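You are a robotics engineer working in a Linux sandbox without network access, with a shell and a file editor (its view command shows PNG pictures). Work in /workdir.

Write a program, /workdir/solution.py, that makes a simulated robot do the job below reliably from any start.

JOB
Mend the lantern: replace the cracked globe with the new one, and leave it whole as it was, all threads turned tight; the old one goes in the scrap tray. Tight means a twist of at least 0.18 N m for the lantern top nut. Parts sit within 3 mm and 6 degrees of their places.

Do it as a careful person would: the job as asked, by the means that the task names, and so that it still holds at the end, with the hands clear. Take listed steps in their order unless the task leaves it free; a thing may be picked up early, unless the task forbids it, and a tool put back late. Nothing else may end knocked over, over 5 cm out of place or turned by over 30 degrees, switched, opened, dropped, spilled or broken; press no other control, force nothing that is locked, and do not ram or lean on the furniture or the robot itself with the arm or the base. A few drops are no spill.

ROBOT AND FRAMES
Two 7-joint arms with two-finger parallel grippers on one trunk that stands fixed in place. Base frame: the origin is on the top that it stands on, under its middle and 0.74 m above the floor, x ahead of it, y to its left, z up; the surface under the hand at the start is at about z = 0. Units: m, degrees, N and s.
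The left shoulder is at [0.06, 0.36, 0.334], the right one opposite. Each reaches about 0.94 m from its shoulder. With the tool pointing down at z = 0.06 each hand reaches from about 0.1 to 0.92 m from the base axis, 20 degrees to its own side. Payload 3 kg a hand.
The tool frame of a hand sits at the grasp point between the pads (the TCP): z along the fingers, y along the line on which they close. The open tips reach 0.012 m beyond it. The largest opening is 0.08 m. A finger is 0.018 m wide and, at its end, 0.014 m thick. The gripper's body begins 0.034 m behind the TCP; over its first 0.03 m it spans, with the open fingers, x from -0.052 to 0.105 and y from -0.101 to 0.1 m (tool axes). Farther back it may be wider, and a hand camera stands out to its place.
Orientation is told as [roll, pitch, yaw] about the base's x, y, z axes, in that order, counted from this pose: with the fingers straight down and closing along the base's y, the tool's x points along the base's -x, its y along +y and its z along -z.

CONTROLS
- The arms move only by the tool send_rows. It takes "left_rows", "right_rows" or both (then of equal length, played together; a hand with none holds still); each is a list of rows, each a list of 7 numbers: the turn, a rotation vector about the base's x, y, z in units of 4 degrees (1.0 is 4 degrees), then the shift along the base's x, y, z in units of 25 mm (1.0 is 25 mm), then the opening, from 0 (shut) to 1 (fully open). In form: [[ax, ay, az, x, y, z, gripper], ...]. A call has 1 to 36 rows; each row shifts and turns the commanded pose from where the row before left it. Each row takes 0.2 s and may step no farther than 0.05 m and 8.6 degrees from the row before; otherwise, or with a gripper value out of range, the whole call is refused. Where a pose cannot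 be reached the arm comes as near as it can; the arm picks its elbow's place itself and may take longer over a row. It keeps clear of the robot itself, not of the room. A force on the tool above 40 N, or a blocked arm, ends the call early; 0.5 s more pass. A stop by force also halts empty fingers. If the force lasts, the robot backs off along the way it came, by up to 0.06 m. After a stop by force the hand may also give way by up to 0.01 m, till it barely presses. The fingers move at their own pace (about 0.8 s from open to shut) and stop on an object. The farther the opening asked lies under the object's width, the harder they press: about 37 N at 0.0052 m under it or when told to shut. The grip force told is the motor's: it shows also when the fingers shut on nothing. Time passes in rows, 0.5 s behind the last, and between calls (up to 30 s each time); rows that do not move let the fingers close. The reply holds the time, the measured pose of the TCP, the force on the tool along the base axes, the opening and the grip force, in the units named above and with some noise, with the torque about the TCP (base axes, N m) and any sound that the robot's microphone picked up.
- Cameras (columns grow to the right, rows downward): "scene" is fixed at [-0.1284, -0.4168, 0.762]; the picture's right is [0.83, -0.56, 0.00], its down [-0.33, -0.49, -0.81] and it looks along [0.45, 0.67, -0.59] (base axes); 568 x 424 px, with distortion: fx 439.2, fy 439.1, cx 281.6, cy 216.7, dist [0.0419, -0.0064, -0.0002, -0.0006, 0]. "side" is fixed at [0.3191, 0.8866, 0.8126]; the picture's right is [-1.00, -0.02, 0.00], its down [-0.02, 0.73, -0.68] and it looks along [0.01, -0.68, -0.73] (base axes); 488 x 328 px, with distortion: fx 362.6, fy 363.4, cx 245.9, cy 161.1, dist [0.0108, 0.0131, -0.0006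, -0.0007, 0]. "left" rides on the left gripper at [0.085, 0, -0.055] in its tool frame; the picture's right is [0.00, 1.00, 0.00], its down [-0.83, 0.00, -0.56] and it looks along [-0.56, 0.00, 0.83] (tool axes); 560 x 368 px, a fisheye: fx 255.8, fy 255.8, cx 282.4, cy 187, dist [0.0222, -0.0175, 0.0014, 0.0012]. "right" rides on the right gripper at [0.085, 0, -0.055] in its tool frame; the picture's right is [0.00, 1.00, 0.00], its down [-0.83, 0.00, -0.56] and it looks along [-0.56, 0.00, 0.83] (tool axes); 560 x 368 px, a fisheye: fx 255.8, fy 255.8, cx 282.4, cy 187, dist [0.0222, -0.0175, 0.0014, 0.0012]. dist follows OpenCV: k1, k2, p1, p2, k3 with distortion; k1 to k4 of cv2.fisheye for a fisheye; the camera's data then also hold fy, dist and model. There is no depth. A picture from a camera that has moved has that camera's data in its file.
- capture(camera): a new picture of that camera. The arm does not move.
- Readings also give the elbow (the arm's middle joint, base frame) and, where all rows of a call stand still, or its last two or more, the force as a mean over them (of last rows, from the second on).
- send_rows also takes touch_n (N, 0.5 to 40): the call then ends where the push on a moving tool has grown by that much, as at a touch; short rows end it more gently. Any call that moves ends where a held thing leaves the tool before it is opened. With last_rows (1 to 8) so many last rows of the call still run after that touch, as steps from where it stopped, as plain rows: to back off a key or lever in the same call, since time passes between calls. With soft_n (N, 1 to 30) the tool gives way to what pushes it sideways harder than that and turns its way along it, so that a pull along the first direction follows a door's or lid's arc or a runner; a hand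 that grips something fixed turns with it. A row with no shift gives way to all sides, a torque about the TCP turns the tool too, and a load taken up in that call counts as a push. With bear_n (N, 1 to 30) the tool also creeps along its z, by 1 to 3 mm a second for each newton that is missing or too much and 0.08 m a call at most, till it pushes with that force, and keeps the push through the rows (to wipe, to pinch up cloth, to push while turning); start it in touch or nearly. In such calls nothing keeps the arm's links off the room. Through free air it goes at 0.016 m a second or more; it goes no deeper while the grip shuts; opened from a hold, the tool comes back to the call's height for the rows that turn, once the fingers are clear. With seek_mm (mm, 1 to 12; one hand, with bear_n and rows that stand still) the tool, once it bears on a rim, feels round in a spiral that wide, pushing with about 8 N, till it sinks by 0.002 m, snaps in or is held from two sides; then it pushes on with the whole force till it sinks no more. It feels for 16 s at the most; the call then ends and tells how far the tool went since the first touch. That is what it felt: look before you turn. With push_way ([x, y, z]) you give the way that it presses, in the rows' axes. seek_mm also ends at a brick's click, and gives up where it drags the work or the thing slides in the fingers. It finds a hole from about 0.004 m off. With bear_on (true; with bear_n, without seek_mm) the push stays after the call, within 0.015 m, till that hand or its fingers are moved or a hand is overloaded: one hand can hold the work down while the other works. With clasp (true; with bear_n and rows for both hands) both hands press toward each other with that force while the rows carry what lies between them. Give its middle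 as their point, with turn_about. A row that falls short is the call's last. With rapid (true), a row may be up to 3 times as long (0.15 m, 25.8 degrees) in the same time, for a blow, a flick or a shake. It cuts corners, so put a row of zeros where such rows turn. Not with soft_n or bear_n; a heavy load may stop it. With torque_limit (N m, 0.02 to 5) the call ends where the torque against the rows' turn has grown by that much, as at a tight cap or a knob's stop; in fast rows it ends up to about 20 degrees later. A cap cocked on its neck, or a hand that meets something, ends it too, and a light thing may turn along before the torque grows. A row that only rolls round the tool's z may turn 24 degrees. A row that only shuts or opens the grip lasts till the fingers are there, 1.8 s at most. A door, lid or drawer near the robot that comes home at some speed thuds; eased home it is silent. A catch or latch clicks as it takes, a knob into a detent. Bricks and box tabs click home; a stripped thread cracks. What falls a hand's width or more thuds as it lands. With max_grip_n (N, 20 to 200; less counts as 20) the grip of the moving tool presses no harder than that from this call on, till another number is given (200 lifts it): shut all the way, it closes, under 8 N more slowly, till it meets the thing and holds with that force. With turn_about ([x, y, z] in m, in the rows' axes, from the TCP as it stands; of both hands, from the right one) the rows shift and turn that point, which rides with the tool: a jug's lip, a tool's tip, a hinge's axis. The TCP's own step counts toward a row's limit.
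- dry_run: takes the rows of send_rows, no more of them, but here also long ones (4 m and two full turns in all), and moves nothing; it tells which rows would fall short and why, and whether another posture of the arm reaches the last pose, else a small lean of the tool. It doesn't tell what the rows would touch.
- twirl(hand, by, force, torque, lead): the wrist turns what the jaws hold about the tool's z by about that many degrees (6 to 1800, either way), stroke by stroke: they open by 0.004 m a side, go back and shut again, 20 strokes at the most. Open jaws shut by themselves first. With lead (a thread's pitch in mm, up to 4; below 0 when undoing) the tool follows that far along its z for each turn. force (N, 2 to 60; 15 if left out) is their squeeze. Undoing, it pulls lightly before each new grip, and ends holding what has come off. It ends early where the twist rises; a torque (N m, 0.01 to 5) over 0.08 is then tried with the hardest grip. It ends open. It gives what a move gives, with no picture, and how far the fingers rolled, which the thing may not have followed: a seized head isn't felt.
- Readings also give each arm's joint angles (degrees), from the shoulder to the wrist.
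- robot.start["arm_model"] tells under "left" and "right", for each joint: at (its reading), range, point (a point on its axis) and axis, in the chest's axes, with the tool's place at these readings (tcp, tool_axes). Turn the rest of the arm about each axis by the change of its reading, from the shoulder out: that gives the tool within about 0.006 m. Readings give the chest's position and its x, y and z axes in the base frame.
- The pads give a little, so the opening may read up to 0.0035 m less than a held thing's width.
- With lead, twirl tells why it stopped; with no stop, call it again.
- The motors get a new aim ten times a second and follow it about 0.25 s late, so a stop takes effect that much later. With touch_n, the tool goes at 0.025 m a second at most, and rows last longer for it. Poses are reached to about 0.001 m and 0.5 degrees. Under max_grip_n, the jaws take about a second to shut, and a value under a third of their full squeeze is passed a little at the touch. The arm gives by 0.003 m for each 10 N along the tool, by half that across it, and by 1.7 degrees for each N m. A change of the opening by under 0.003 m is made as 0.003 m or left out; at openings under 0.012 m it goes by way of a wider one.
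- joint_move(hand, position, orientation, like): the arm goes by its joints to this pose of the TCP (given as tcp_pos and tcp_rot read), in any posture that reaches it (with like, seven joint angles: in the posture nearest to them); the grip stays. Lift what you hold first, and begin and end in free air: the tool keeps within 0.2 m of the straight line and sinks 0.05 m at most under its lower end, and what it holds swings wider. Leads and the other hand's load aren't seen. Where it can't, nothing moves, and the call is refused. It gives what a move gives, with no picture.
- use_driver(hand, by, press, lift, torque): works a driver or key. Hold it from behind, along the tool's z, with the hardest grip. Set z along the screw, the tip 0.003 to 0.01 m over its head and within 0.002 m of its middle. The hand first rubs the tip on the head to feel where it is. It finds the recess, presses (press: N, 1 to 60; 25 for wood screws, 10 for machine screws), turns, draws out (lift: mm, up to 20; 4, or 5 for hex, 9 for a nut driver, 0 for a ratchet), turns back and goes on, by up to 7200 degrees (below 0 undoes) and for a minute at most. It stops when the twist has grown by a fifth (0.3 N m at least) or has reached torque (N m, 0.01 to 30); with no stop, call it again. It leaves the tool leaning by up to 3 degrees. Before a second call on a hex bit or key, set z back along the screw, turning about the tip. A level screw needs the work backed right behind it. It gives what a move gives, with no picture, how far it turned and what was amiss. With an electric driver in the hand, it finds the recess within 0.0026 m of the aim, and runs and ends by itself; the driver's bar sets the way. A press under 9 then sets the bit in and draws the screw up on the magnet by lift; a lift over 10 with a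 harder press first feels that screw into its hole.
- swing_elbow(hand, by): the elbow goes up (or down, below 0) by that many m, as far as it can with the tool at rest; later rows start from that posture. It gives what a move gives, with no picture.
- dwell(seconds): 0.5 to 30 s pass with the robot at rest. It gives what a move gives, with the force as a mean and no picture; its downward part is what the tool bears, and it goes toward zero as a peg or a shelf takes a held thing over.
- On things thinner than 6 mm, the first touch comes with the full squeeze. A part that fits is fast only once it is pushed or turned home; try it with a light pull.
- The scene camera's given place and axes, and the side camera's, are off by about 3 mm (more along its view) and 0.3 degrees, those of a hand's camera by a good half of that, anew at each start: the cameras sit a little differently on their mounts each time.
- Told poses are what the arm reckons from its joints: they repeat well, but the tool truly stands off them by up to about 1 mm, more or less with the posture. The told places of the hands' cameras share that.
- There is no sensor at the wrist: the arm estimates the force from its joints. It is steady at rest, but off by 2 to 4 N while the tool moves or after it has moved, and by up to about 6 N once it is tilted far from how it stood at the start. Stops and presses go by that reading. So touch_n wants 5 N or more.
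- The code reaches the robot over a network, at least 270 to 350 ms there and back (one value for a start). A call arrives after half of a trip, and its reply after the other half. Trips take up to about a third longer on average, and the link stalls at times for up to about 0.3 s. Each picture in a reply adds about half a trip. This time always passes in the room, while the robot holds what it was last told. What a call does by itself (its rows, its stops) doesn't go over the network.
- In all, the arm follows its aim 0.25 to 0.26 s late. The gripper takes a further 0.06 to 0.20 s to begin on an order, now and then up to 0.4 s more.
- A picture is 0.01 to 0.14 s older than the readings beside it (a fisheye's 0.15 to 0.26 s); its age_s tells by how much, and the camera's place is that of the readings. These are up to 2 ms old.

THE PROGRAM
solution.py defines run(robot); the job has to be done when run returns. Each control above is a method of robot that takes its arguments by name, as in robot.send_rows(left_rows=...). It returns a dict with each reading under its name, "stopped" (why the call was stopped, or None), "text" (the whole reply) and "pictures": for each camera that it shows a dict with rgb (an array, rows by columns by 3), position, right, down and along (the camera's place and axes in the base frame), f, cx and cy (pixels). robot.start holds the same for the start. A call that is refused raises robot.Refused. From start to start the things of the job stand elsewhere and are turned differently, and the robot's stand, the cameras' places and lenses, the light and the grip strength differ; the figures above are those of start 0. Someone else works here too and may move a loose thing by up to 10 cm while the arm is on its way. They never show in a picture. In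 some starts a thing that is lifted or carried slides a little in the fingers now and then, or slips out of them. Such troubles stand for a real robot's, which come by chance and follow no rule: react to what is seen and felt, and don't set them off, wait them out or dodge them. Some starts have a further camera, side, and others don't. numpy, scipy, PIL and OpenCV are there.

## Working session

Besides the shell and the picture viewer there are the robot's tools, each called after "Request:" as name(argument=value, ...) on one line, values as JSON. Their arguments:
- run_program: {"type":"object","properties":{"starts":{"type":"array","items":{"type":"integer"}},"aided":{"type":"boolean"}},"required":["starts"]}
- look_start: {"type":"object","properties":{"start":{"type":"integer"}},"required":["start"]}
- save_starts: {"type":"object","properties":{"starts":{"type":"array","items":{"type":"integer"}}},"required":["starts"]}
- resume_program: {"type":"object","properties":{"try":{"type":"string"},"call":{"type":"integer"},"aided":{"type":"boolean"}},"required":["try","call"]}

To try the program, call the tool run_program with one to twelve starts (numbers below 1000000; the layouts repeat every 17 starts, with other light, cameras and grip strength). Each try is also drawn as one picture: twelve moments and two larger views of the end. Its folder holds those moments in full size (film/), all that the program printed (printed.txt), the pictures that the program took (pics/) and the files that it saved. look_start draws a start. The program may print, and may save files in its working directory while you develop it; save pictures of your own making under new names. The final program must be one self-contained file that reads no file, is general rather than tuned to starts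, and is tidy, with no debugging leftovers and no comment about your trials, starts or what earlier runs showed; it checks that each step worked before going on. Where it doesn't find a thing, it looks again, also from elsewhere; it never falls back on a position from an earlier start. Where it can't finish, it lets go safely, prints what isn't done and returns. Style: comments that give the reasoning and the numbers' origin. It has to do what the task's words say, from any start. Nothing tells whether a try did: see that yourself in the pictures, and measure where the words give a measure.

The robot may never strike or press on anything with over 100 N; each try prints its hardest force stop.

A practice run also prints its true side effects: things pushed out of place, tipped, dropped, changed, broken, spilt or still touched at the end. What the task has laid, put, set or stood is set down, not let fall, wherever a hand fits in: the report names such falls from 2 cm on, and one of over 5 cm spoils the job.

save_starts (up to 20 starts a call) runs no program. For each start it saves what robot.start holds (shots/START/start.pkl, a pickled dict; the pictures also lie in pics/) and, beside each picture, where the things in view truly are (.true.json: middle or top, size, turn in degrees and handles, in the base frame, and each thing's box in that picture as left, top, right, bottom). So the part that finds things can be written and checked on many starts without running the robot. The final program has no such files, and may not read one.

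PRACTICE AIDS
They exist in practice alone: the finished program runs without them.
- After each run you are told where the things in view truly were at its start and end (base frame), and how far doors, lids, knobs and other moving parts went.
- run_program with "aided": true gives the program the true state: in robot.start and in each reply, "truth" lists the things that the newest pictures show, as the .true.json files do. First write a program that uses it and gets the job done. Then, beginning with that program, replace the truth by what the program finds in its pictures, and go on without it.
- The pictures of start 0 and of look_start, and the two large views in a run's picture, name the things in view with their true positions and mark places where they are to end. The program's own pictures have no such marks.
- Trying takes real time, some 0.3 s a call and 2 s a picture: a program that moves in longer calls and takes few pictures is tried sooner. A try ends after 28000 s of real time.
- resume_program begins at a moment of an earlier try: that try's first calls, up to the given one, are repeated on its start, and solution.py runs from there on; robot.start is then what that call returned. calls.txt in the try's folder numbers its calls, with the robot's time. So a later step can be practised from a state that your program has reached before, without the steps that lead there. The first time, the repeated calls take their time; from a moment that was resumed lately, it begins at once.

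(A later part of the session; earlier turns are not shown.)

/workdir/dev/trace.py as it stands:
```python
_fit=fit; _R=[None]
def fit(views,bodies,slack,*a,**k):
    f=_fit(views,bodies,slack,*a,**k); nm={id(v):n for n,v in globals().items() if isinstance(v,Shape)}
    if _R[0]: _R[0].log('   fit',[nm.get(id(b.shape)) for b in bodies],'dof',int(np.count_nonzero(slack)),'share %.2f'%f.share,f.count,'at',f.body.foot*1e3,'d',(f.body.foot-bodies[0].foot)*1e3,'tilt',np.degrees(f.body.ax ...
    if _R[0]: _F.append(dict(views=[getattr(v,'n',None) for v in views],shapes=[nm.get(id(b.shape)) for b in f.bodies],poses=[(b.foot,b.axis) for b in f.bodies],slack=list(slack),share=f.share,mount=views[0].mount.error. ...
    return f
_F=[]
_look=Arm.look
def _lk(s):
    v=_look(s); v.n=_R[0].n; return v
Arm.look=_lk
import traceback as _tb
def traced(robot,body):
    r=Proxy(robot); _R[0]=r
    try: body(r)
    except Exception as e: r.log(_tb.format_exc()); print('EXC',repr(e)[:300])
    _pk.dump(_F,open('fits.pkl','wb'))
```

```bash
cd /workdir; cmp solution.py dev/final_049.py && echo same; diff -r src dev/src_049 && echo srcsame; wc -l solution.py src/*; cat dev/build.sh
```

```text
same
srcsame
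  1852 solution.py
   186 src/a_geo.py
   265 src/b_vision.py
   165 src/c_search.py
   245 src/d_arm.py
   200 src/e_bench.py
   218 src/f_sight.py
   269 src/g_hands.py
   142 src/h_nut.py
   146 src/i_job.py
  3688 total
#!/bin/bash
# build.sh            -> final solution ; build.sh x.py -> sources + proxy + experiment
cd /workdir; first=1; : > solution.py
for f in src/[a-y]_*.py; do [ $first = 1 ] || printf '\n\n' >> solution.py; first=0; cat $f >> solution.py; done
if [ -n "$1" ]; then printf '\n\n' >> solution.py; cat dev/proxy.py dev/trace.py >> solution.py; for x in "$@"; do cat dev/$x >> solution.py; done; fi
python3 -m py_compile solution.py
```

```bash
cd /workdir; cat src/d_arm.py
```

```text
class Unfinished(Exception):
    """A step did not work."""


class NoWay(Unfinished):
    """This arm cannot get there, or cannot see it; the other one may."""


class Hopeless(Exception):
    """Trying again would not help."""


def hand_spheres(opening):
    """The hand and flange as spheres (x, y, z, radius in the tool's frame): the task's
    figures, filled in from pictures of one hand taken with the other. All but the fingers'
    are some 5 mm too large, because spheres leave a box's corners bare."""
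    half = opening / 2 / MM
    spheres = [(-40, 0, -50, 24), (-40, 0, -75, 24), (90, 0, -60, 30), (55, 0, -75, 20),   # cameras
               (0, 0, -120, 53), (0, 0, -160, 55), (0, 65, -150, 43), (0, 0, -210, 59), (0, 0, -255, 59)]
    spheres += [(0, y, -56, 27) for y in range(-80, 81, 20)] + [(0, y, -88, 39) for y in range(-78, 79, 26)]
    for side in (-1, 1):
        spheres += [(0, side * (half + 7), 3, 9), (0, side * (half + 17), -18, 12)]
    return np.array(spheres, float) * MM


class Arm:
    """One arm: its readings, its kinematics and its moves. A pose is (place, axes)."""

    def __init__(self, robot, readings, side):
        self.robot, self.readings, self.side = robot, readings, side
        self.mount = Mount()
        self.asked = 0.08   # the opening last asked for
        self.aim = self.pose   # the commanded pose, which each row moves on from
        self.idle_torques = []   # what was read about the vertical with empty jaws
        model = readings["arm_model"][side]
        chest, axes = np.array(readings["chest position"]), np.array(readings["chest axes"]).T
        self.rest, self.limits = np.radians(model["at"]), np.radians(model["range"])
        self.pivots = chest + np.array(model["point"]) @ axes.T
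        self.hinges = np.array([unit(axes @ axis) for axis in np.array(model["axis"])])
        self.rest_tcp = chest + axes @ model["tcp"]
        self.rest_axes = Rotation.from_matrix(axes @ np.array(model["tool_axes"]).T).as_matrix()
        self.shoulder = self.pivots[1]
        # The two arms' joints count in mirrored senses. "Twist" is the hand's heading against
        # the arm's own; the last joint allows some 165 degrees to either side of mid_twist.
        self.sense = np.sign(self.hinges[0, 2])
        self.mid_twist = -self.sense * np.degrees(self.limits[6].mean())
        self.home = self.station(0, 0.45, 0.45)

    def reading(self, name):
        return np.array(self.readings[f"{self.side}_{name}"], float)

    @property
    def tcp(self):
        return self.reading("tcp_pos")

    @property
    def axes(self):
        return Rotation.from_euler("xyz", self.reading("tcp_rot"), degrees=True).as_matrix() @ FINGERS_DOWN

    @property
    def pose(self):
        return self.tcp, self.axes

    @property
    def opening(self):
        return float(self.reading("grip_width"))

    @property
    def joints(self):
        return np.radians(self.reading("joint angles"))

    @property
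    def torque(self):
        """The torque on the hand about the vertical, less the reading's offset of up to 0.16 N m."""
        return self.reading("moment")[2] - np.median(self.idle_torques[-50:])

    def bearing(self, place):
        return heading_of(place - self.shoulder)

    def twist(self, place, axes):
        """A pose's twist; of its two values near the last joint's ends, the hand's own if it is there."""
        twist = heading_of(axes[:, 1]) - 90 - self.bearing(place)
        here = degrees_between(axes[:, 1], self.axes[:, 1]) < 3
        near = self.mid_twist + here * 0.5 * (-self.sense * np.degrees(self.joints[6]) - self.mid_twist)
        return (twist - near + 180) % 360 - 180 + near

    def headings(self, place):
        """The headings that the last joint allows the hand at a place, 15 degrees apart."""
        return self.bearing(place) + self.mid_twist + np.arange(-135, 136, 15)

    def station(self, bearing, distance, height=0.38):
        """A pose high over the table with the camera looking down: so far from the shoulder, in
        a direction counted from straight ahead towards the other arm."""
        heading = self.sense * bearing
        return self.shoulder * [1, 1, 0] + distance * level(heading) + height * UP, tool_axes(heading, 27)

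    def forward(self, joints):
        """The TCP, its axes, and each joint's point and axis at these joint angles."""
        axes, shift = np.eye(3), np.zeros(3)
        pivots, hinges = np.empty((7, 3)), np.empty((7, 3))
        for i in range(7):
            pivots[i], hinges[i] = axes @ self.pivots[i] + shift, axes @ self.hinges[i]
            axes = axes @ turn(self.hinges[i] * (joints[i] - self.rest[i]))
            shift = pivots[i] - axes @ self.pivots[i]
        return axes @ self.rest_tcp + shift, axes @ self.rest_axes, pivots, hinges

    def inverse(self, place, axes, joints=None):
        """Joint angles for a pose, by damped steps from the given ones or from elbow up, and
        the least room left to a joint's end in degrees (-1 if the pose is not reached)."""
        if joints is None:
            joints = np.radians([self.sense * self.bearing(place), 15, 0, 110, 0, 55,
                                 -self.sense * self.twist(place, axes)])
        for _ in range(25):
            tcp, reached, pivots, hinges = self.forward(joints)
            miss = np.r_[place - tcp, 0.3 * turn_between(reached, axes)]
            if np.linalg.norm(miss) < MM:
                return joints, np.degrees(np.abs(self.limits - joints[:, None]).min())
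            jacobian = np.vstack([np.cross(hinges, tcp - pivots).T, 0.3 * hinges.T])
            step = jacobian.T @ np.linalg.solve(jacobian @ jacobian.T + 2e-4 * np.eye(6), miss)
            joints = np.clip(joints + step * min(1, 0.4 / np.abs(step).max()), *self.limits.T)
        return joints, -1.0

    def link_spheres(self, joints, whole=False):
        """The wrist and forearm, or the whole arm, as spheres, by the links' width in pictures.
        The forearm bends out round the wrist, to 135 mm on the side of the other arm."""
        _, _, pivots, hinges = self.forward(joints)
        shoulder, elbow, wrist = pivots[1], pivots[3], pivots[5]
        middles = list(np.linspace(wrist, elbow, 5))
        middles += [middles[i] + out * self.sense * hinges[5] for i, out in enumerate((0.065, 0.045))]
        if whole:
            middles += [*np.linspace(elbow, shoulder, 5), *np.linspace(shoulder, shoulder * [1, 1, 0.4], 5)]
        return np.column_stack([middles, np.full(len(middles), 0.08)])

    def call(self, control, **arguments):
        try:
            reply = getattr(self.robot, control)(**arguments)
        except self.robot.Refused as refusal:
            raise Unfinished(f"the robot refused {control}: {refusal}") from refusal
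        self.readings.update({k: v for k, v in reply.items() if k.startswith(("left_", "right_"))})
        self.aim = self.pose
        if self.reading("grip_force") < 5:
            self.idle_torques.append(self.reading("moment")[2])
        return reply

    def look(self):
        picture = self.robot.capture(camera=self.side)["pictures"][self.side]
        return View(picture, self.mount, (self.tcp, self.axes, self.opening))

    def way(self, poses, step=0.035, swing=8.0):
        """Poses in steps of at most `step` m and `swing` degrees along straight lines through
        the given ones. The hand turns about the vertical the way its last joint allows."""
        way = [poses[0]]
        for (a, from_axes), (b, to_axes) in zip(poses, poses[1:]):
            veer = (self.bearing(b) - self.bearing(a) + 180) % 360 - 180
            spin = np.radians(self.twist(b, to_axes) - self.twist(a, from_axes) + veer) * UP
            if degrees_between(from_axes[:, 0], to_axes[:, 0]) + degrees_between(from_axes[:, 1], to_axes[:, 1]) < 20:
                spin = 0 * UP
            tip = turn_between(from_axes, turn(-spin) @ to_axes)
            count = int(np.ceil(max(np.linalg.norm(b - a) / step, 1e-3,
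                                    np.degrees(np.linalg.norm(spin) + np.linalg.norm(tip)) / swing)))
            way += [(a + share * (b - a), turn(share * spin) @ turn(share * tip) @ from_axes)
                    for share in np.arange(1, count + 1) / count]
        return way

    def rows(self, way):
        return [[float(x) for x in (*np.degrees(turn_between(r, s)) / 4, *(b - a) / 0.025, self.asked / 0.08)]
                for (a, r), (b, s) in zip(way, way[1:])]

    def still(self, count):
        return [[0.0] * 6 + [self.asked / 0.08]] * count

    def send(self, rows, pressing=False, **options):
        """Play rows, 36 to a call; gives why they were stopped, or None."""
        for first in range(0, len(rows), 36):
            part, (place, axes) = rows[first:first + 36], self.aim
            reply = self.call("send_rows", **{f"{self.side}_rows": part}, **options)
            if reply["stopped"] or "out of reach" in reply["text"]:
                # The measured pose is now the commanded one.
                return (reply["stopped"] or "out of reach").split(";")[0].split(": ")[-1]
            for row in np.array(part):
                place, axes = place + 0.025 * row[3:6], turn(np.radians(4 * row[:3])) @ axes
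            # The hand lands some 0.3 mm to any side of the commanded pose, anew with each move,
            # so a reading corrects the reckoning only in part; under a load, not at all.
            share = 0.0 if pressing else 0.2 if np.linalg.norm(self.tcp - place) < 3 * MM else 1.0
            self.aim = place + share * (self.tcp - place), turn(share * turn_between(axes, self.axes)) @ axes
        return None

    def can_follow(self, way):
        """Whether the robot, which also keeps clear of itself, would get all along this way."""
        every = int(np.ceil(len(way) / 35))
        rows = self.rows(way[:-1:every] + way[-1:])
        return "fall short" not in self.robot.dry_run(**{f"{self.side}_rows": rows})["text"]

    def move(self, place=None, axes=None, step=0.035, swing=8.0, **options):
        goal = (self.aim[0] if place is None else place, self.aim[1] if axes is None else axes)
        return self.send(self.rows(self.way([self.aim, goal], step, swing)), **options)

    def grip(self, opening, force=None):
        self.asked = float(np.clip(opening, 0, 0.08))
        self.send(self.still(1), **({"max_grip_n": force} if force else {}))

    def holds(self, width):
        """Whether the jaws have closed on something this wide. The pads give, so a right grip
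        reads up to 3.5 mm under the width."""
        return abs(self.opening - width + MM) < 3 * MM

    def bear(self, force, degrees=0.0, rise=0.0):
        """Press straight down with about this force while the hand turns (anticlockwise from
        above) and rises with a thread. Arm and pads are a spring of some 0.4 mm per N."""
        shift = self.tcp[2] + rise - 0.4 * MM * force - self.aim[0][2]
        count = int(np.ceil(max(abs(degrees) / 8, abs(shift) / (3 * MM), 1)))
        return self.send([[0, 0, degrees / count / 4, 0, 0, shift / count / 0.025, self.asked / 0.08]] * count, True)

    def change_posture(self, joints):
        """Go to these joint angles through free air; gives whether the robot could."""
        place, axes, _, _ = self.forward(joints)
        angles = Rotation.from_matrix(axes @ FINGERS_DOWN).as_euler("xyz", degrees=True)
        try:
            return not self.call("joint_move", hand=self.side, position=place.tolist(), orientation=angles.tolist(),
                                 like=np.degrees(joints).tolist())["stopped"]
        except Unfinished:
            return False

    def go_home(self):
        return self.change_posture(self.inverse(*self.home)[0])

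    def park(self):
        """Stretched up and back to its own side, an arm takes the least room from the other one."""
        postures = (np.radians([back, 20, 0, 30, 0, 130, 0]) for back in (-120, -90, -60))
        return self.tcp[2] > 0.35 and any(self.change_posture(joints) for joints in postures)

    def face_other(self, roll):
        """Point the hand level at the other arm's side, 70 mm short of the plane between them. At
        this reach and height the joints are at ease, and the palm is 50 mm over the tallest thing."""
        outward = -90 * self.sense
        joints, _ = self.inverse(np.array([0.52, 0, 0.42]) + 0.07 * level(outward), tool_axes(outward, 90))
        joints[6] -= np.radians(roll)
        return self.change_posture(joints)

    def raise_elbow(self):
        """Moves draw the elbow sideways, little by little; the plans count on it being up."""
        _, _, pivots, _ = self.forward(self.joints)
        sideways = unit(np.cross(pivots[5] - self.shoulder, UP))
        if abs((pivots[3] - self.shoulder) @ sideways) > 0.05:
            self.call("swing_elbow", hand=self.side, by=0.2)
```

```bash
cd /workdir; cat dev/t83.py; echo ------; cat dev/t84.py; grep -n "park" src/*.py
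```

```text
exec(open('/workdir/dev/use.py').read())
import json,collections
j=Job(FakeRobot(pickle.load(open('/workdir/shots/0/start.pkl','rb'))))
print(np.degrees(j.arm.limits).T)
cams={}
for f in sorted(glob.glob('/workdir/runs/*/pics/000_s*.json')):
    cams.setdefault(f.split('/')[3].split('start')[1],{})[f[-10:-5]]=np.array(json.load(open(f))['position'])
print(len(cams))
def spheres(a,q):
    p,ax,_,_=a.forward(q); h=hand_spheres(0.08)
    return np.vstack([a.link_spheres(q,whole=True),np.column_stack([p+h[:,:3]@ax.T,h[:,3]])])
for a in (j.arm,j.other):
    q0=a.inverse(*a.station(-15,0.42,0.42))[0]; print(a.side,np.degrees(q0).round())
    P=[(b,l,e) for l,e in ((20,30),(0,30),(0,15)) for b in (-120,-90,-60,-30)]
    S={p:np.vstack([spheres(a,q) for q in np.linspace(q0,np.radians([p[0],p[1],0,p[2],0,130,0]),14)]) for p in P}
    gap=lambda s,c:min((np.linalg.norm(s[:,:3]-x,axis=1)-s[:,3]).min() for x in c.values())
    print(P)
    n=0
    for k,c in cams.items():
        g=np.array([gap(S[p],c) for p in P])
        if g[0]<0.05: n+=1; print(k,'start %d'%(gap(spheres(a,q0),c)*1e3),(g*1e3).round().astype(int))
    print(n)
------
exec(open('/workdir/dev/use.py').read())
j=Job(FakeRobot(pickle.load(open('/workdir/shots/0/start.pkl','rb')))); j.arm,j.other=j.other,j.arm
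j.room.solid[:]=False; j.room.solid[-1,0,0]=True
P=[(-120,20,30),(-60,20,30),(-45,20,30),(-60,0,30),(-30,20,30),(-30,0,30)]
def setp(p): j.other.readings['left_joint angles']=[p[0],p[1],0,p[2],0,130,0]
print(P)
for nm,z,sl in (('nut on lantern',0.2,0),('globe on lantern',0.135,45),('globe on table',0.058,45),('hood on table',0.025,0)):
    print(nm)
    for xy in ([(0.194,0.135),(0.236,0.16),(0.33,0.21),(0.38,0.2),(0.3,0.28)] if 'lantern' in nm else [(0.123,0.197),(0.21,0.18),(0.27,0.22),(0.245,0.342),(0.41,0.28),(0.35,0.35),(0.3,0.42)]):
        out=[]
        for p in P:
            setp(p); pl=np.r_[xy,z]; out.append(sum(j.rate((pl,tool_axes(h,sl)),0.08,0.08)>0 for h in j.arm.headings(pl)))
        print('  ',xy,*out)
print('stations')
for p in P:
    setp(p); print(p,[int(j.rate(j.arm.station(*s),0,0.08)>0) for s in STATIONS],[int(j.rate((np.array([0.194,0.135,h]),tool_axes(j.arm.bearing(np.array([0.194,0.135,0]))+j.arm.mid_twist+t,s)),0,0.08)>0) for h,t,s in ROUND_LANTERN])
src/d_arm.py:227:    def park(self):
src/e_bench.py:196:        if not self.arm.park():
src/g_hands.py:231:            if not (idle.go_home() and self.arm.go_home() and idle.park()):
```

```bash
cd /workdir; cat src/e_bench.py; cat src/g_hands.py
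```

```text
class Bench:
    """What stands where, and how the working arm gets about without touching it."""

    def __init__(self, robot):
        readings = dict(robot.start)
        self.robot = robot
        self.arm, self.other = Arm(robot, readings, "left"), Arm(robot, readings, "right")
        self.room = Room()
        self.things = {}      # name: Body, of everything that is not in the hand
        self.stack = []       # the names of the parts on the lantern, bottom to top
        self.askew = False    # the top one is not surely in its seat, and must come off again
        self.missing = None   # the name of a thing that is not where it was
        self.held = None      # the name of the part in the hand
        self.in_hand = None   # its Body in the tool's frame
        self.held_width = 0.0
        self.chosen = []      # the poses that the present step has chosen
        self.shunned = []     # those of steps that went wrong
        self.awkward = []     # places on the table that have proved too cramped
        self.wrong_arm = False   # the working arm has found no way, and is to hand over

    @property
    def load(self):
        return self.in_hand.carried_to(*self.arm.pose)

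    def bodies(self, *but):
        return [body for name, body in self.things.items() if name not in but]

    def clearance(self, poses, joints, opening, ignore=()):
        """The least gap that the hand, its load and the forearm keep to anything else."""
        hand = hand_spheres(opening)
        if self.held:
            hull = self.in_hand.hull()
            hand = np.vstack([hand, np.column_stack([hull, np.zeros(len(hull))])])
        spheres = np.vstack([np.column_stack([place + hand[:, :3] @ axes.T, hand[:, 3]]) for place, axes in poses]
                            + [self.arm.link_spheres(angles) for angles in joints])
        middles, radii = spheres[:, :3], spheres[:, 3]
        others = self.other.link_spheres(self.other.joints, whole=True)
        gaps = [self.room.gap(middles),
                # The robot itself keeps its arms some 20 mm apart.
                (np.linalg.norm(middles[:, None] - others[:, :3], axis=-1) - others[:, 3] - 0.02).min(1),
                np.where(radii > 12.5 * MM, middles[:, 2], 1.0)]   # only the fingers may go down to the table
        gaps += [body.gap(middles) for body in self.bodies(*ignore)]
        return (np.min(gaps, 0) - radii).min()

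    def rate(self, pose, rise, opening, ignore=()):
        """How well the hand can come straight down to a pose from `rise` above it, from 0 to 2:
        by the room left in the joints (full marks at 25 degrees) and round the hand (at 40 mm).
        Below 0 if it will not do."""
        poses = [(pose[0] + share * rise * UP, pose[1]) for share in (0, 0.4, 1)]
        joints, margin = [None], 25.0
        for place, axes in poses:
            angles, room = self.arm.inverse(place, axes, joints[-1])
            joints.append(angles)
            margin = min(margin, room)
            if margin < 4:
                return -1.0
        gap = self.clearance(poses, joints[1:], opening, ignore)
        return margin / 25 + min(gap / 0.04, 1) if gap > 3 * MM else -1.0

    def gap_along(self, way):
        return self.clearance(way, [self.arm.inverse(*pose)[0] for pose in way[::3]], self.arm.opening)

    def climb(self, pose, height, lean):
        """A clear way from a pose up to a height, or None. It leans so much away from the other arm,
        whose shoulder overhangs its foot. Where that would graze something or overstretch the
        arm, it leans to another side instead, by preference towards the arm's own shoulder."""
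        arm, (place, axes) = self.arm, pose
        away = (place - self.other.shoulder) * [1, 1, 0]
        sides = [lean * unit(away) * (np.linalg.norm(away) < 0.35)]
        sides += [far * level(arm.bearing(place) + veer) for far in (0.4, 1) for veer in (180, 120, -120, 60, -60, 0)]
        # Where there is little room to begin with, in the joints or round the hand, it only must not get less.
        margin, gap = min(arm.inverse(*pose)[1] - 1, 10), min(self.gap_along([pose]) - MM, 5 * MM)
        for side in sides:
            way = arm.way([pose, (place + (height - place[2]) * (UP + side), axes)])
            if arm.inverse(*way[-1])[1] > margin and self.gap_along(way) > gap:
                return way
        return None

    def routes(self, place, axes):
        """Ways to a pose, each as (up, across, down): across at the lowest height that keeps 20 mm
        from everything. Later ones lean their ups and downs, or go by a handy midway point."""
        arm, start = self.arm, self.arm.aim[0]
        midway = arm.shoulder + 0.45 * unit((start + place - 2 * arm.shoulder) * [1, 1, 0])
        midway_axes = turn(np.radians(arm.bearing(midway) + arm.mid_twist + 90 - heading_of(axes[:, 1])) * UP) @ axes
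        for lean, detour in [(0, False), (0.4, False), (0, True), (0.4, True), (1, False), (1, True)]:
            for height in np.arange(max(start[2], place[2]), 0.52, 0.025):
                up, down = self.climb(arm.aim, height, lean), self.climb((place, axes), height, lean)
                if not (up and down):
                    break
                across = arm.way([up[-1], *[(np.r_[midway[:2], height], midway_axes)] * detour, down[-1]])
                if self.gap_along(across) > 0.02:
                    yield up, across, down[::-1]
                    break

    def go(self, place, axes, onward=None):
        """Go to a pose through free air, and make sure that the arm can go on from there to the
        place `onward`. Gives False, with the hand somewhere in free air, if it cannot.

        The elbow drifts on a long way, so the way is tried out and gone piece by piece."""
        arm = self.arm
        for up, across, down in self.routes(place, axes):
            pieces = [up] + [across[first:first + 19] for first in range(0, len(across) - 1, 18)] + [down]
            if not arm.can_follow(up + pieces[1][1:]):
                continue
            for piece in pieces:
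                if piece is not up:
                    arm.raise_elbow()
                way = [arm.aim] + piece[1:]
                beyond = arm.way([way[-1], (onward, axes)])[1:] if piece is down and onward is not None else []
                moves = np.abs(np.array(arm.rows(way))[:, :6]).max() > 0.03
                if (moves or beyond) and piece is not up and not arm.can_follow(way + beyond):
                    return False
                if moves:
                    close = piece is down and self.clearance(way, [], arm.opening) < 0.02
                    self.check(arm.send(arm.rows(way), **({"touch_n": 12} if close else {})))
            return True
        return False

    def keep_low(self, goal):
        """A load should not have farther to fall than it must. So it is carried and turned low, by way
        of a stop as near as may be beside the higher end of its way, and changes height only there."""
        (low, _), (high, axes) = sorted([self.arm.aim, goal], key=lambda pose: pose[0][2])
        way, rise = (low - high) * [1, 1, 0], high[2] - low[2]
        for distance in np.arange(0.12, np.linalg.norm(way) - 0.03, 0.02):
            stop = high + distance * unit(way) - rise * UP, axes
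            if rise > 0.08 and self.gap_along([stop]) > 0.022 and self.rate(stop, rise, self.arm.opening) > 1:
                self.go(*stop)
                break

    def hover(self, poses, rise, opening, ignore=()):
        """Bring the hand to `rise` above the best of these poses, and give that pose. Less
        turning counts as a little better, and each mishap in a like pose as clearly worse."""
        arm = self.arm

        def drawbacks(place, axes):
            mishaps = sum(np.linalg.norm(place - a) < 0.03 and np.linalg.norm(turn_between(axes, r)) < 0.45
                          for a, r in self.shunned)
            return abs(arm.twist(place, axes) - arm.twist(*arm.aim)) / 900 + 0.6 * mishaps

        worths = [self.rate(pose, rise, opening, ignore) for pose in poses]
        ranked = sorted((drawbacks(*poses[i]) - worth, i) for i, worth in enumerate(worths) if worth > 0)
        for _, i in ranked[:6]:
            place, axes = poses[i]
            self.chosen.append(poses[i])
            if self.held:
                self.keep_low((place + rise * UP, axes))
            if self.go(place + rise * UP, axes, onward=place):
                return place, axes
        raise NoWay(f"the {arm.side} hand finds no clear way to {np.round(poses[0][0], 2)}")

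    def check(self, stopped, touch=False):
        """After a move: the load must still be held, and only an expected touch may have stopped it."""
        if self.held and ("left the tool" in (stopped or "") or self.arm.opening < self.held_width - 5 * MM):
            name, self.held = self.held, None
            self.things[name] = Body(PARTS[name].shape, self.load.middle * [1, 1, 0])
            self.missing = name
            raise Unfinished(f"the {name} slipped out of the fingers")
        if stopped and not (touch and "force" in stopped):
            raise Unfinished(f"the hand was stopped: {stopped}")

    def move(self, place=None, axes=None, **options):
        self.check(self.arm.move(place, axes, **options))

    def rise(self, height, step=0.01):
        self.move(self.arm.aim[0] + height * UP, step=step)

    def free_spots(self, radius, near):
        """Bare places on the table for a thing of this radius, the handiest first."""
        spots = Plan(near, 0.5, 0.02).points(0.0).reshape(-1, 3)
        low, mid, high = (np.min([self.room.gap(points)] + [body.gap(points) for body in self.bodies()], 0)
                          for points in (spots + height * UP for height in (8 * MM, 0.12, 0.22)))
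        reach, apart = (np.linalg.norm((spots - arm.shoulder)[:, :2], axis=1) for arm in (self.arm, self.other))
        # The open fingers want some 60 mm beside the thing, the palm and camera 160 mm round it, and a
        # slanted wrist 380 mm from the other arm; an arm is at ease 0.42 to 0.62 m from its shoulder.
        # Above all the wrist wants 110 mm from anything tall, even after someone has moved the thing by 100 mm.
        lacks = [0.06 + radius - low, 0.16 - mid, 0.38 - apart, abs(reach - 0.52) - 0.1, 2 * (0.21 - high)]
        lacks += [abs(apart - 0.52) - 0.1] * self.wrong_arm
        lacks += [0.1 - np.linalg.norm((spots - place)[:, :2], axis=1) for place in self.awkward]
        cost = np.linalg.norm(spots - near, axis=1) + 4 * np.maximum(lacks, 0).sum(0)
        cost[low < radius + 0.025] = np.inf
        for _ in range(12):
            if np.isfinite(cost.min()):
                spot = spots[cost.argmin()]
                cost[np.linalg.norm(spots - spot, axis=1) < 0.05] = np.inf
                yield spot

    def untwist(self):
        """The shoulder may turn over as the elbow drifts, after which the elbow cannot be raised
        fully. High over the table the arm can go back to its usual posture."""
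        if abs(self.arm.joints[2]) > np.pi / 2 and self.go(*self.arm.home):
            self.arm.change_posture(self.arm.inverse(*self.arm.pose)[0])

    def change_arms(self):
        """Put the working arm away and take the other."""
        self.go(*self.arm.station(-15, 0.42, 0.42))
        if not self.arm.park():
            raise NoWay(f"the {self.arm.side} arm cannot make way")
        self.arm, self.other = self.other, self.arm
        if self.arm.tcp[2] > 0.55 and not self.arm.go_home():
            raise NoWay(f"the {self.arm.side} arm cannot come back")
# Where to try next when a part comes down on an edge, in mm forward and sideways from the hand:
# once more as it is, then on a grid as fine as a hole's lead-in (some 1.3 mm). One camera judges
# sideways twice as well as along its view, so the grid is longer that way.
PECKS = [(0, 0), (0, 0), (1.3, 0), (-1.3, 0), (0, 1.3), (0, -1.3), (2.6, 0), (-2.6, 0),
         (1.6, 1.5), (-1.6, -1.5), (1.6, -1.5), (-1.6, 1.5), (3.9, 0), (-3.9, 0), (0, 2.7), (0, -2.7)]
# Where a load may have slid to between the pads, in mm forward and up; they cover 24 mm of a globe.
SLIDES = [(0, -down) for down in range(0, 25, 3)] + [(4, 0), (-4, 0), (4, -4), (-4, -4)]


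def lying_grips(globe):
    """A lying globe is taken near either end with the hand leaning over that end: a quarter turn then
    stands it up, and at 48 degrees the hand has as much room over the table before as after."""
    off = PARTS["new globe"].grip - globe.shape.height / 2
    return [(globe.middle + off * way, tool_axes(heading_of(way), 48)) for way in (globe.axis, -globe.axis)]


class Handler(Lookout):
    """Taking parts up and setting them down."""

    def __init__(self, robot):
        super().__init__(robot)
        self.fumbled = False   # the load must be set down and taken anew
        self.misfit = None     # the name of a part that did not go into its seat

    @property
    def slant(self):
        """The hand's slant for setting its load down: upright, unless the hand would have to lean too
        far for that. A tube held by its ends lies at any slant."""
        x, y, z = self.in_hand.axis
        slant = 0.0 if y > 0.7 else np.degrees(np.arctan2(x, -z))
        return slant if abs(slant) < 54 else slant - 90 * np.sign(slant)

    @property
    def level_axes(self):
        """Forward, along the jaws' line of closing, and up."""
        across = self.arm.axes[:, 1]
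        return np.column_stack([np.cross(across, UP), across, UP])

    def clear_of_rod(self, height):
        """How far something at this height on the lantern must rise to be well over the rod."""
        return max(ROD_TOP + 0.022 - height, 0.03)

    def part(self, name):
        """How a part is to be held, the way up that it now is."""
        return UPTURNED if self.things[name].shape is UPTURNED_RING else PARTS[name]

    def grips(self, name, slants):
        """Poses for the hand round a standing part, from all sides. At any slant the fingertips'
        lowest corner (12 mm beyond the TCP, 9 mm beside it) is as high as in the proper grip."""
        def dip(slant):
            return (12 * np.cos(np.radians(slant)) + 9 * abs(np.sin(np.radians(slant)))) * MM

        body, height = self.things[name], self.part(name).grip - dip(PARTS[name].slant)
        place = body.at(height) + body.shape.radius_at(height) * np.sin(np.radians(body.lean)) * UP
        return [(place + dip(slant) * UP, tool_axes(heading, slant))
                for slant in slants for heading in self.arm.headings(place)]

    def proper_grips(self, name):
        """The grips from which a part can go on to its place. A propped part is taken along its axis."""
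        body, grip = self.things[name], self.part(name).grip
        if body.propped:
            return [(body.at(grip), tool_axes(heading_of(side * body.axis), side * body.lean)) for side in (1, -1)]
        return lying_grips(body) if body.lying else self.grips(name, [PARTS[name].slant])

    def other_grips(self, name):
        """Grips that need less room. A lying globe is then taken by the rims of its two ends, or
        across with the hand more upright."""
        body = self.things[name]
        if not body.lying:
            return self.grips(name, {-25, -12, 0, 15, 30, 45} - {PARTS[name].slant})
        along = heading_of(body.axis)
        by_ends = [tool_axes(along + side, slant) for side in (-90, 90) for slant in range(-15, 46, 10)]
        across = [tool_axes(along + side, slant) for side in (0, 180) for slant in (-20, 0, 15, 30)]
        return ([(body.middle - 26 * MM * axes[:, 2], axes) for axes in by_ends]
                + [(body.middle + off * body.axis + 4 * MM * UP, axes) for axes in across for off in (-0.02, 0.02)])

    def width_across(self, name, axes):
        """A part's width between jaws with these axes."""
        body = self.things[name]
        return body.shape.height if abs(body.axis @ axes[:, 1]) > 0.7 else self.part(name).width

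    def look_over(self, name, grips):
        """Open over a part and see where exactly it is; gives the TCP's place for the grip."""
        arm, on_lantern = self.arm, name in self.stack
        arm.asked = min(self.part(name).width + 0.026, 0.08)
        rise = max(0.05, on_lantern * self.clear_of_rod(grips[0][0][2] - 0.012))
        place, axes = self.hover(grips, rise, arm.asked, ["base", *self.stack] if on_lantern else [name])
        expected, view = self.things[name], self.look()
        if on_lantern:
            self.sight_on_lantern(name, view)
        else:
            self.sight(name, view)
        body, spin = self.things[name], np.eye(3)
        if body.lying:
            spin = turn(np.radians(heading_of(body.axis) - heading_of(expected.axis)) * UP)
            self.move(axes=spin @ axes)
        return body.middle + spin @ (place - expected.middle)

    def sight_on_lantern(self, name, view):
        """Fit the lantern and its top part; gives how high that stands over its seat. The new
        globe's rim does not show against the pale gallery, but the gallery holds it within 3 mm."""
        self.sight_lantern(view)
        if name != "new globe":
            self.sight(name, view, RESTING if name == "old globe" else ON_ROD)
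        return self.things[name].foot[2] - self.seat_of(name)[2]

    def close_on(self, name, place, force=None):
        """Come straight down round a part and close. Heights may come out 3 mm too low, so near the end
        the fingertips may meet what lies under it; on top of the part they would stop 6 mm early or more."""
        arm = self.arm
        self.move(np.r_[place[:2], arm.aim[0][2]])
        stopped = arm.move(place, step=5 * MM, touch_n=8)
        self.check(stopped, touch=arm.tcp[2] < place[2] + 4 * MM)
        if stopped:
            self.rise(MM)
        arm.grip(0, force or PARTS[name].force)
        if not arm.holds(self.width_across(name, arm.axes)):
            raise Unfinished(f"the fingers missed the {name}")

    def take_up(self, name):
        """Note how the gripped part sits in the hand, and lift it clear."""
        arm, on_lantern = self.arm, name in self.stack
        body = self.things.pop(name).seen_from(*arm.pose)
        self.stack = [part for part in self.stack if part != name]
        self.askew, self.fumbled = self.askew and not on_lantern, False
        # The jaws have centred it and squared it to their line of closing. A tube's top is the end at the palm.
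        by_ends = abs(body.axis[1]) > 0.7
        axis = np.eye(3)[1] if by_ends else -np.sign(body.axis[2]) * unit(body.axis * [1, 0, 1])
        self.in_hand = Body(body.shape, body.middle * [1, 0, 1] - body.shape.height / 2 * axis, axis)
        self.held, self.held_width = name, arm.opening
        self.sight_load(self.look(), [2 * MM, MM, MM], SLIDES[:1])
        self.rise(self.clear_of_rod(self.load.foot[2]) if on_lantern else 0.03, step=6 * MM)

    def sight_load(self, view, slack=(3 * MM, MM, 3 * MM), slides=SLIDES):
        """Fit the load anew; it may have slid to any side between the pads."""
        axes = self.level_axes
        found = best_fit([view], [self.load], [*slack, 0, 0, 0], [axes @ [x, 0, z] * MM for x, z in slides],
                         frame=axes, others=self.bodies(), reaches=(8, 4, 2.5, 2))
        if found.sure():
            self.in_hand = found.body.seen_from(*self.arm.pose)

    def landing(self, foot, axes):
        """Where the TCP is when the load rests on a place."""
        return foot - self.in_hand.carried_to(0 * UP, axes).sole

    def landings(self, foot):
        """Poses for the hand, from all sides, with the load resting on a place."""
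        turned = [tool_axes(heading, self.slant) for heading in self.arm.headings(foot)]
        return [(self.landing(foot, axes), axes) for axes in turned]

    def leaves_handy(self, landing):
        """Whether the load can be taken properly after this landing; a lying globe's heading decides that."""
        body = self.in_hand.carried_to(*landing)
        return not body.lying or self.wrong_arm or any(self.rate(grip, 0.05, 0.08) > 1 for grip in lying_grips(body))

    def bring(self, landings, rise, ignore=()):
        """Hold the load `rise` over the best of these landings, and look at it and its place."""
        self.hover(landings, rise, self.arm.opening, ignore)
        view = self.look()
        self.sight_load(view)
        return view

    def lower(self, foot):
        """Bring the load over a place and down until it touches; gives how high over the place that was."""
        arm = self.arm
        place = self.landing(foot, arm.aim[1])
        self.move(np.r_[place[:2], arm.aim[0][2]])
        self.check(arm.move(place - 5 * MM * UP, step=2 * MM, touch_n=6), touch=True)
        return self.load.sole[2] - foot[2]

    def let_go(self, height, rise=0.05):
        """Open, leaving the load on a support of this height, and rise from it."""
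        name, body = self.held, self.load
        self.arm.grip(self.held_width + 0.025)
        self.held = None
        placed = resting(name, np.r_[body.sole[:2], height], heading_of(body.axis) if body.lying else None)
        self.things[name] = Body(body.shape, placed.foot) if body.shape is UPTURNED_RING else placed
        self.rise(rise)

    def set_down(self, foot):
        """Stand the load on the level place under it. A touch that comes too early is tried again,
        since the force's reading wavers. If it comes twice at the same height, the load has slid
        down between the pads; if that is more than they cover, something is in the way."""
        name, before = self.held, np.inf
        for _ in range(4):
            height = self.lower(foot)
            if height < 8 * MM or before - MM < height < 25 * MM:
                break
            before = height
        else:
            self.awkward.append(foot)
            raise Unfinished(f"the {name} met something on its way down")
        self.let_go(foot[2], 0.05 if self.slant > -20 else 0.12)   # a low camera has to get over the rim to see it
        self.sight(name, self.look())

    def put_aside(self):
        for spot in self.free_spots(self.in_hand.shape.radius, self.lantern):
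            landings = list(filter(self.leaves_handy, self.landings(spot)))
            if not landings:
                continue
            try:
                self.bring(landings, 0.03)
            except NoWay:
                continue
            return self.set_down(spot)
        raise NoWay(f"there is no room for the {self.held}")

    def turn_over(self):
        """Over the table a hand cannot lean far enough to turn the ring over, so the ring changes
        hands. They meet face to face, a quarter turn apart so that the fingers pass each other.
        The taker then only sets it down: the job stays with the arm that has it in reach."""
        giver, taker, ring = self.arm, self.other, PARTS["ring"]
        if not (self.go(*giver.home) and taker.go_home()):
            raise NoWay("the hands cannot come together")
        try:
            self.fumbled = True   # if this fails, it is tried next with a fresh grip
            if not (giver.face_other(0) and taker.face_other(90)):
                raise Unfinished("the hands cannot face each other")
            self.sight_load(giver.look())
            place, taker.asked = self.load.at(RING.height - ring.grip), ring.width + 0.026
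            self.check(taker.move(place - 0.04 * taker.axes[:, 2]) or taker.move(place, step=5 * MM, touch_n=10))
            taker.grip(0, ring.force)
            if not taker.holds(ring.width):
                raise Unfinished("the other hand missed the ring")
            self.arm, self.other, self.wrong_arm = taker, giver, True
            self.in_hand, self.held_width = Body(RING, ring.grip * UP, -UP), taker.opening
        finally:
            idle = self.other
            idle.grip(0.08)
            idle.move(idle.tcp - 0.08 * idle.axes[:, 2])
            if not (idle.go_home() and self.arm.go_home() and idle.park()):
                raise Hopeless("the arms cannot get away from each other")
        self.check(None)

    def scrap(self):
        """Stand the old globe in the middle of the tray, if the tray's floor still shows all round it."""
        middle = self.things["tray"].foot + TRAY_FLOOR * UP
        view = self.bring(self.landings(middle), 0.05, ["tray"])
        floor = middle + 0.04 * np.array([level(heading) for heading in range(0, 360, 10)])
        floor = floor[view.visible(floor, [Body(SOLID_GLOBE, self.load.foot, self.load.axis)])]
        if len(floor) and sample(colours(view)["yellow"], view.project(floor)).mean() < 0.7:
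            self.lose("tray")
        self.set_down(middle)

    def seat(self):
        """Put the load on the lantern. It is let go only where it has sunk to its seat's height:
        on an edge it would stand at least 4 mm higher."""
        name = self.held
        loose = THREAD_LENGTH * (name == "nut")
        rise = self.clear_of_rod(self.seat_of(name)[2] + loose)
        self.sight_lantern(self.bring(self.landings(self.seat_of(name) + loose * UP), rise, ["base", *self.stack]))
        foot = self.seat_of(name) + loose * UP
        for peck in PECKS:
            if abs(self.lower(foot + self.level_axes[:, :2] @ peck * MM)) < 2.2 * MM:
                break
            self.rise(4 * MM)
            self.sight_load(self.look())
        else:
            # If a fresh grip has not helped either, the fault lies with the part underneath.
            self.askew = self.misfit == name and bool(self.stack)
            self.misfit, self.fumbled = name, True
            raise Unfinished(f"the {name} does not go into its seat")
        self.stack.append(name)
        self.misfit, self.askew = None, True
        self.let_go(foot[2], max(0.05, self.clear_of_rod(self.arm.tcp[2] - 0.012)))
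        self.things[name] = self.seated(name).shifted(loose * UP)
        if abs(self.sight_on_lantern(name, self.look()) - loose) > 3 * MM:
            raise Unfinished(f"the {name} sits askew")
        self.things[name], self.askew = self.seated(name).shifted(loose * UP), False
```

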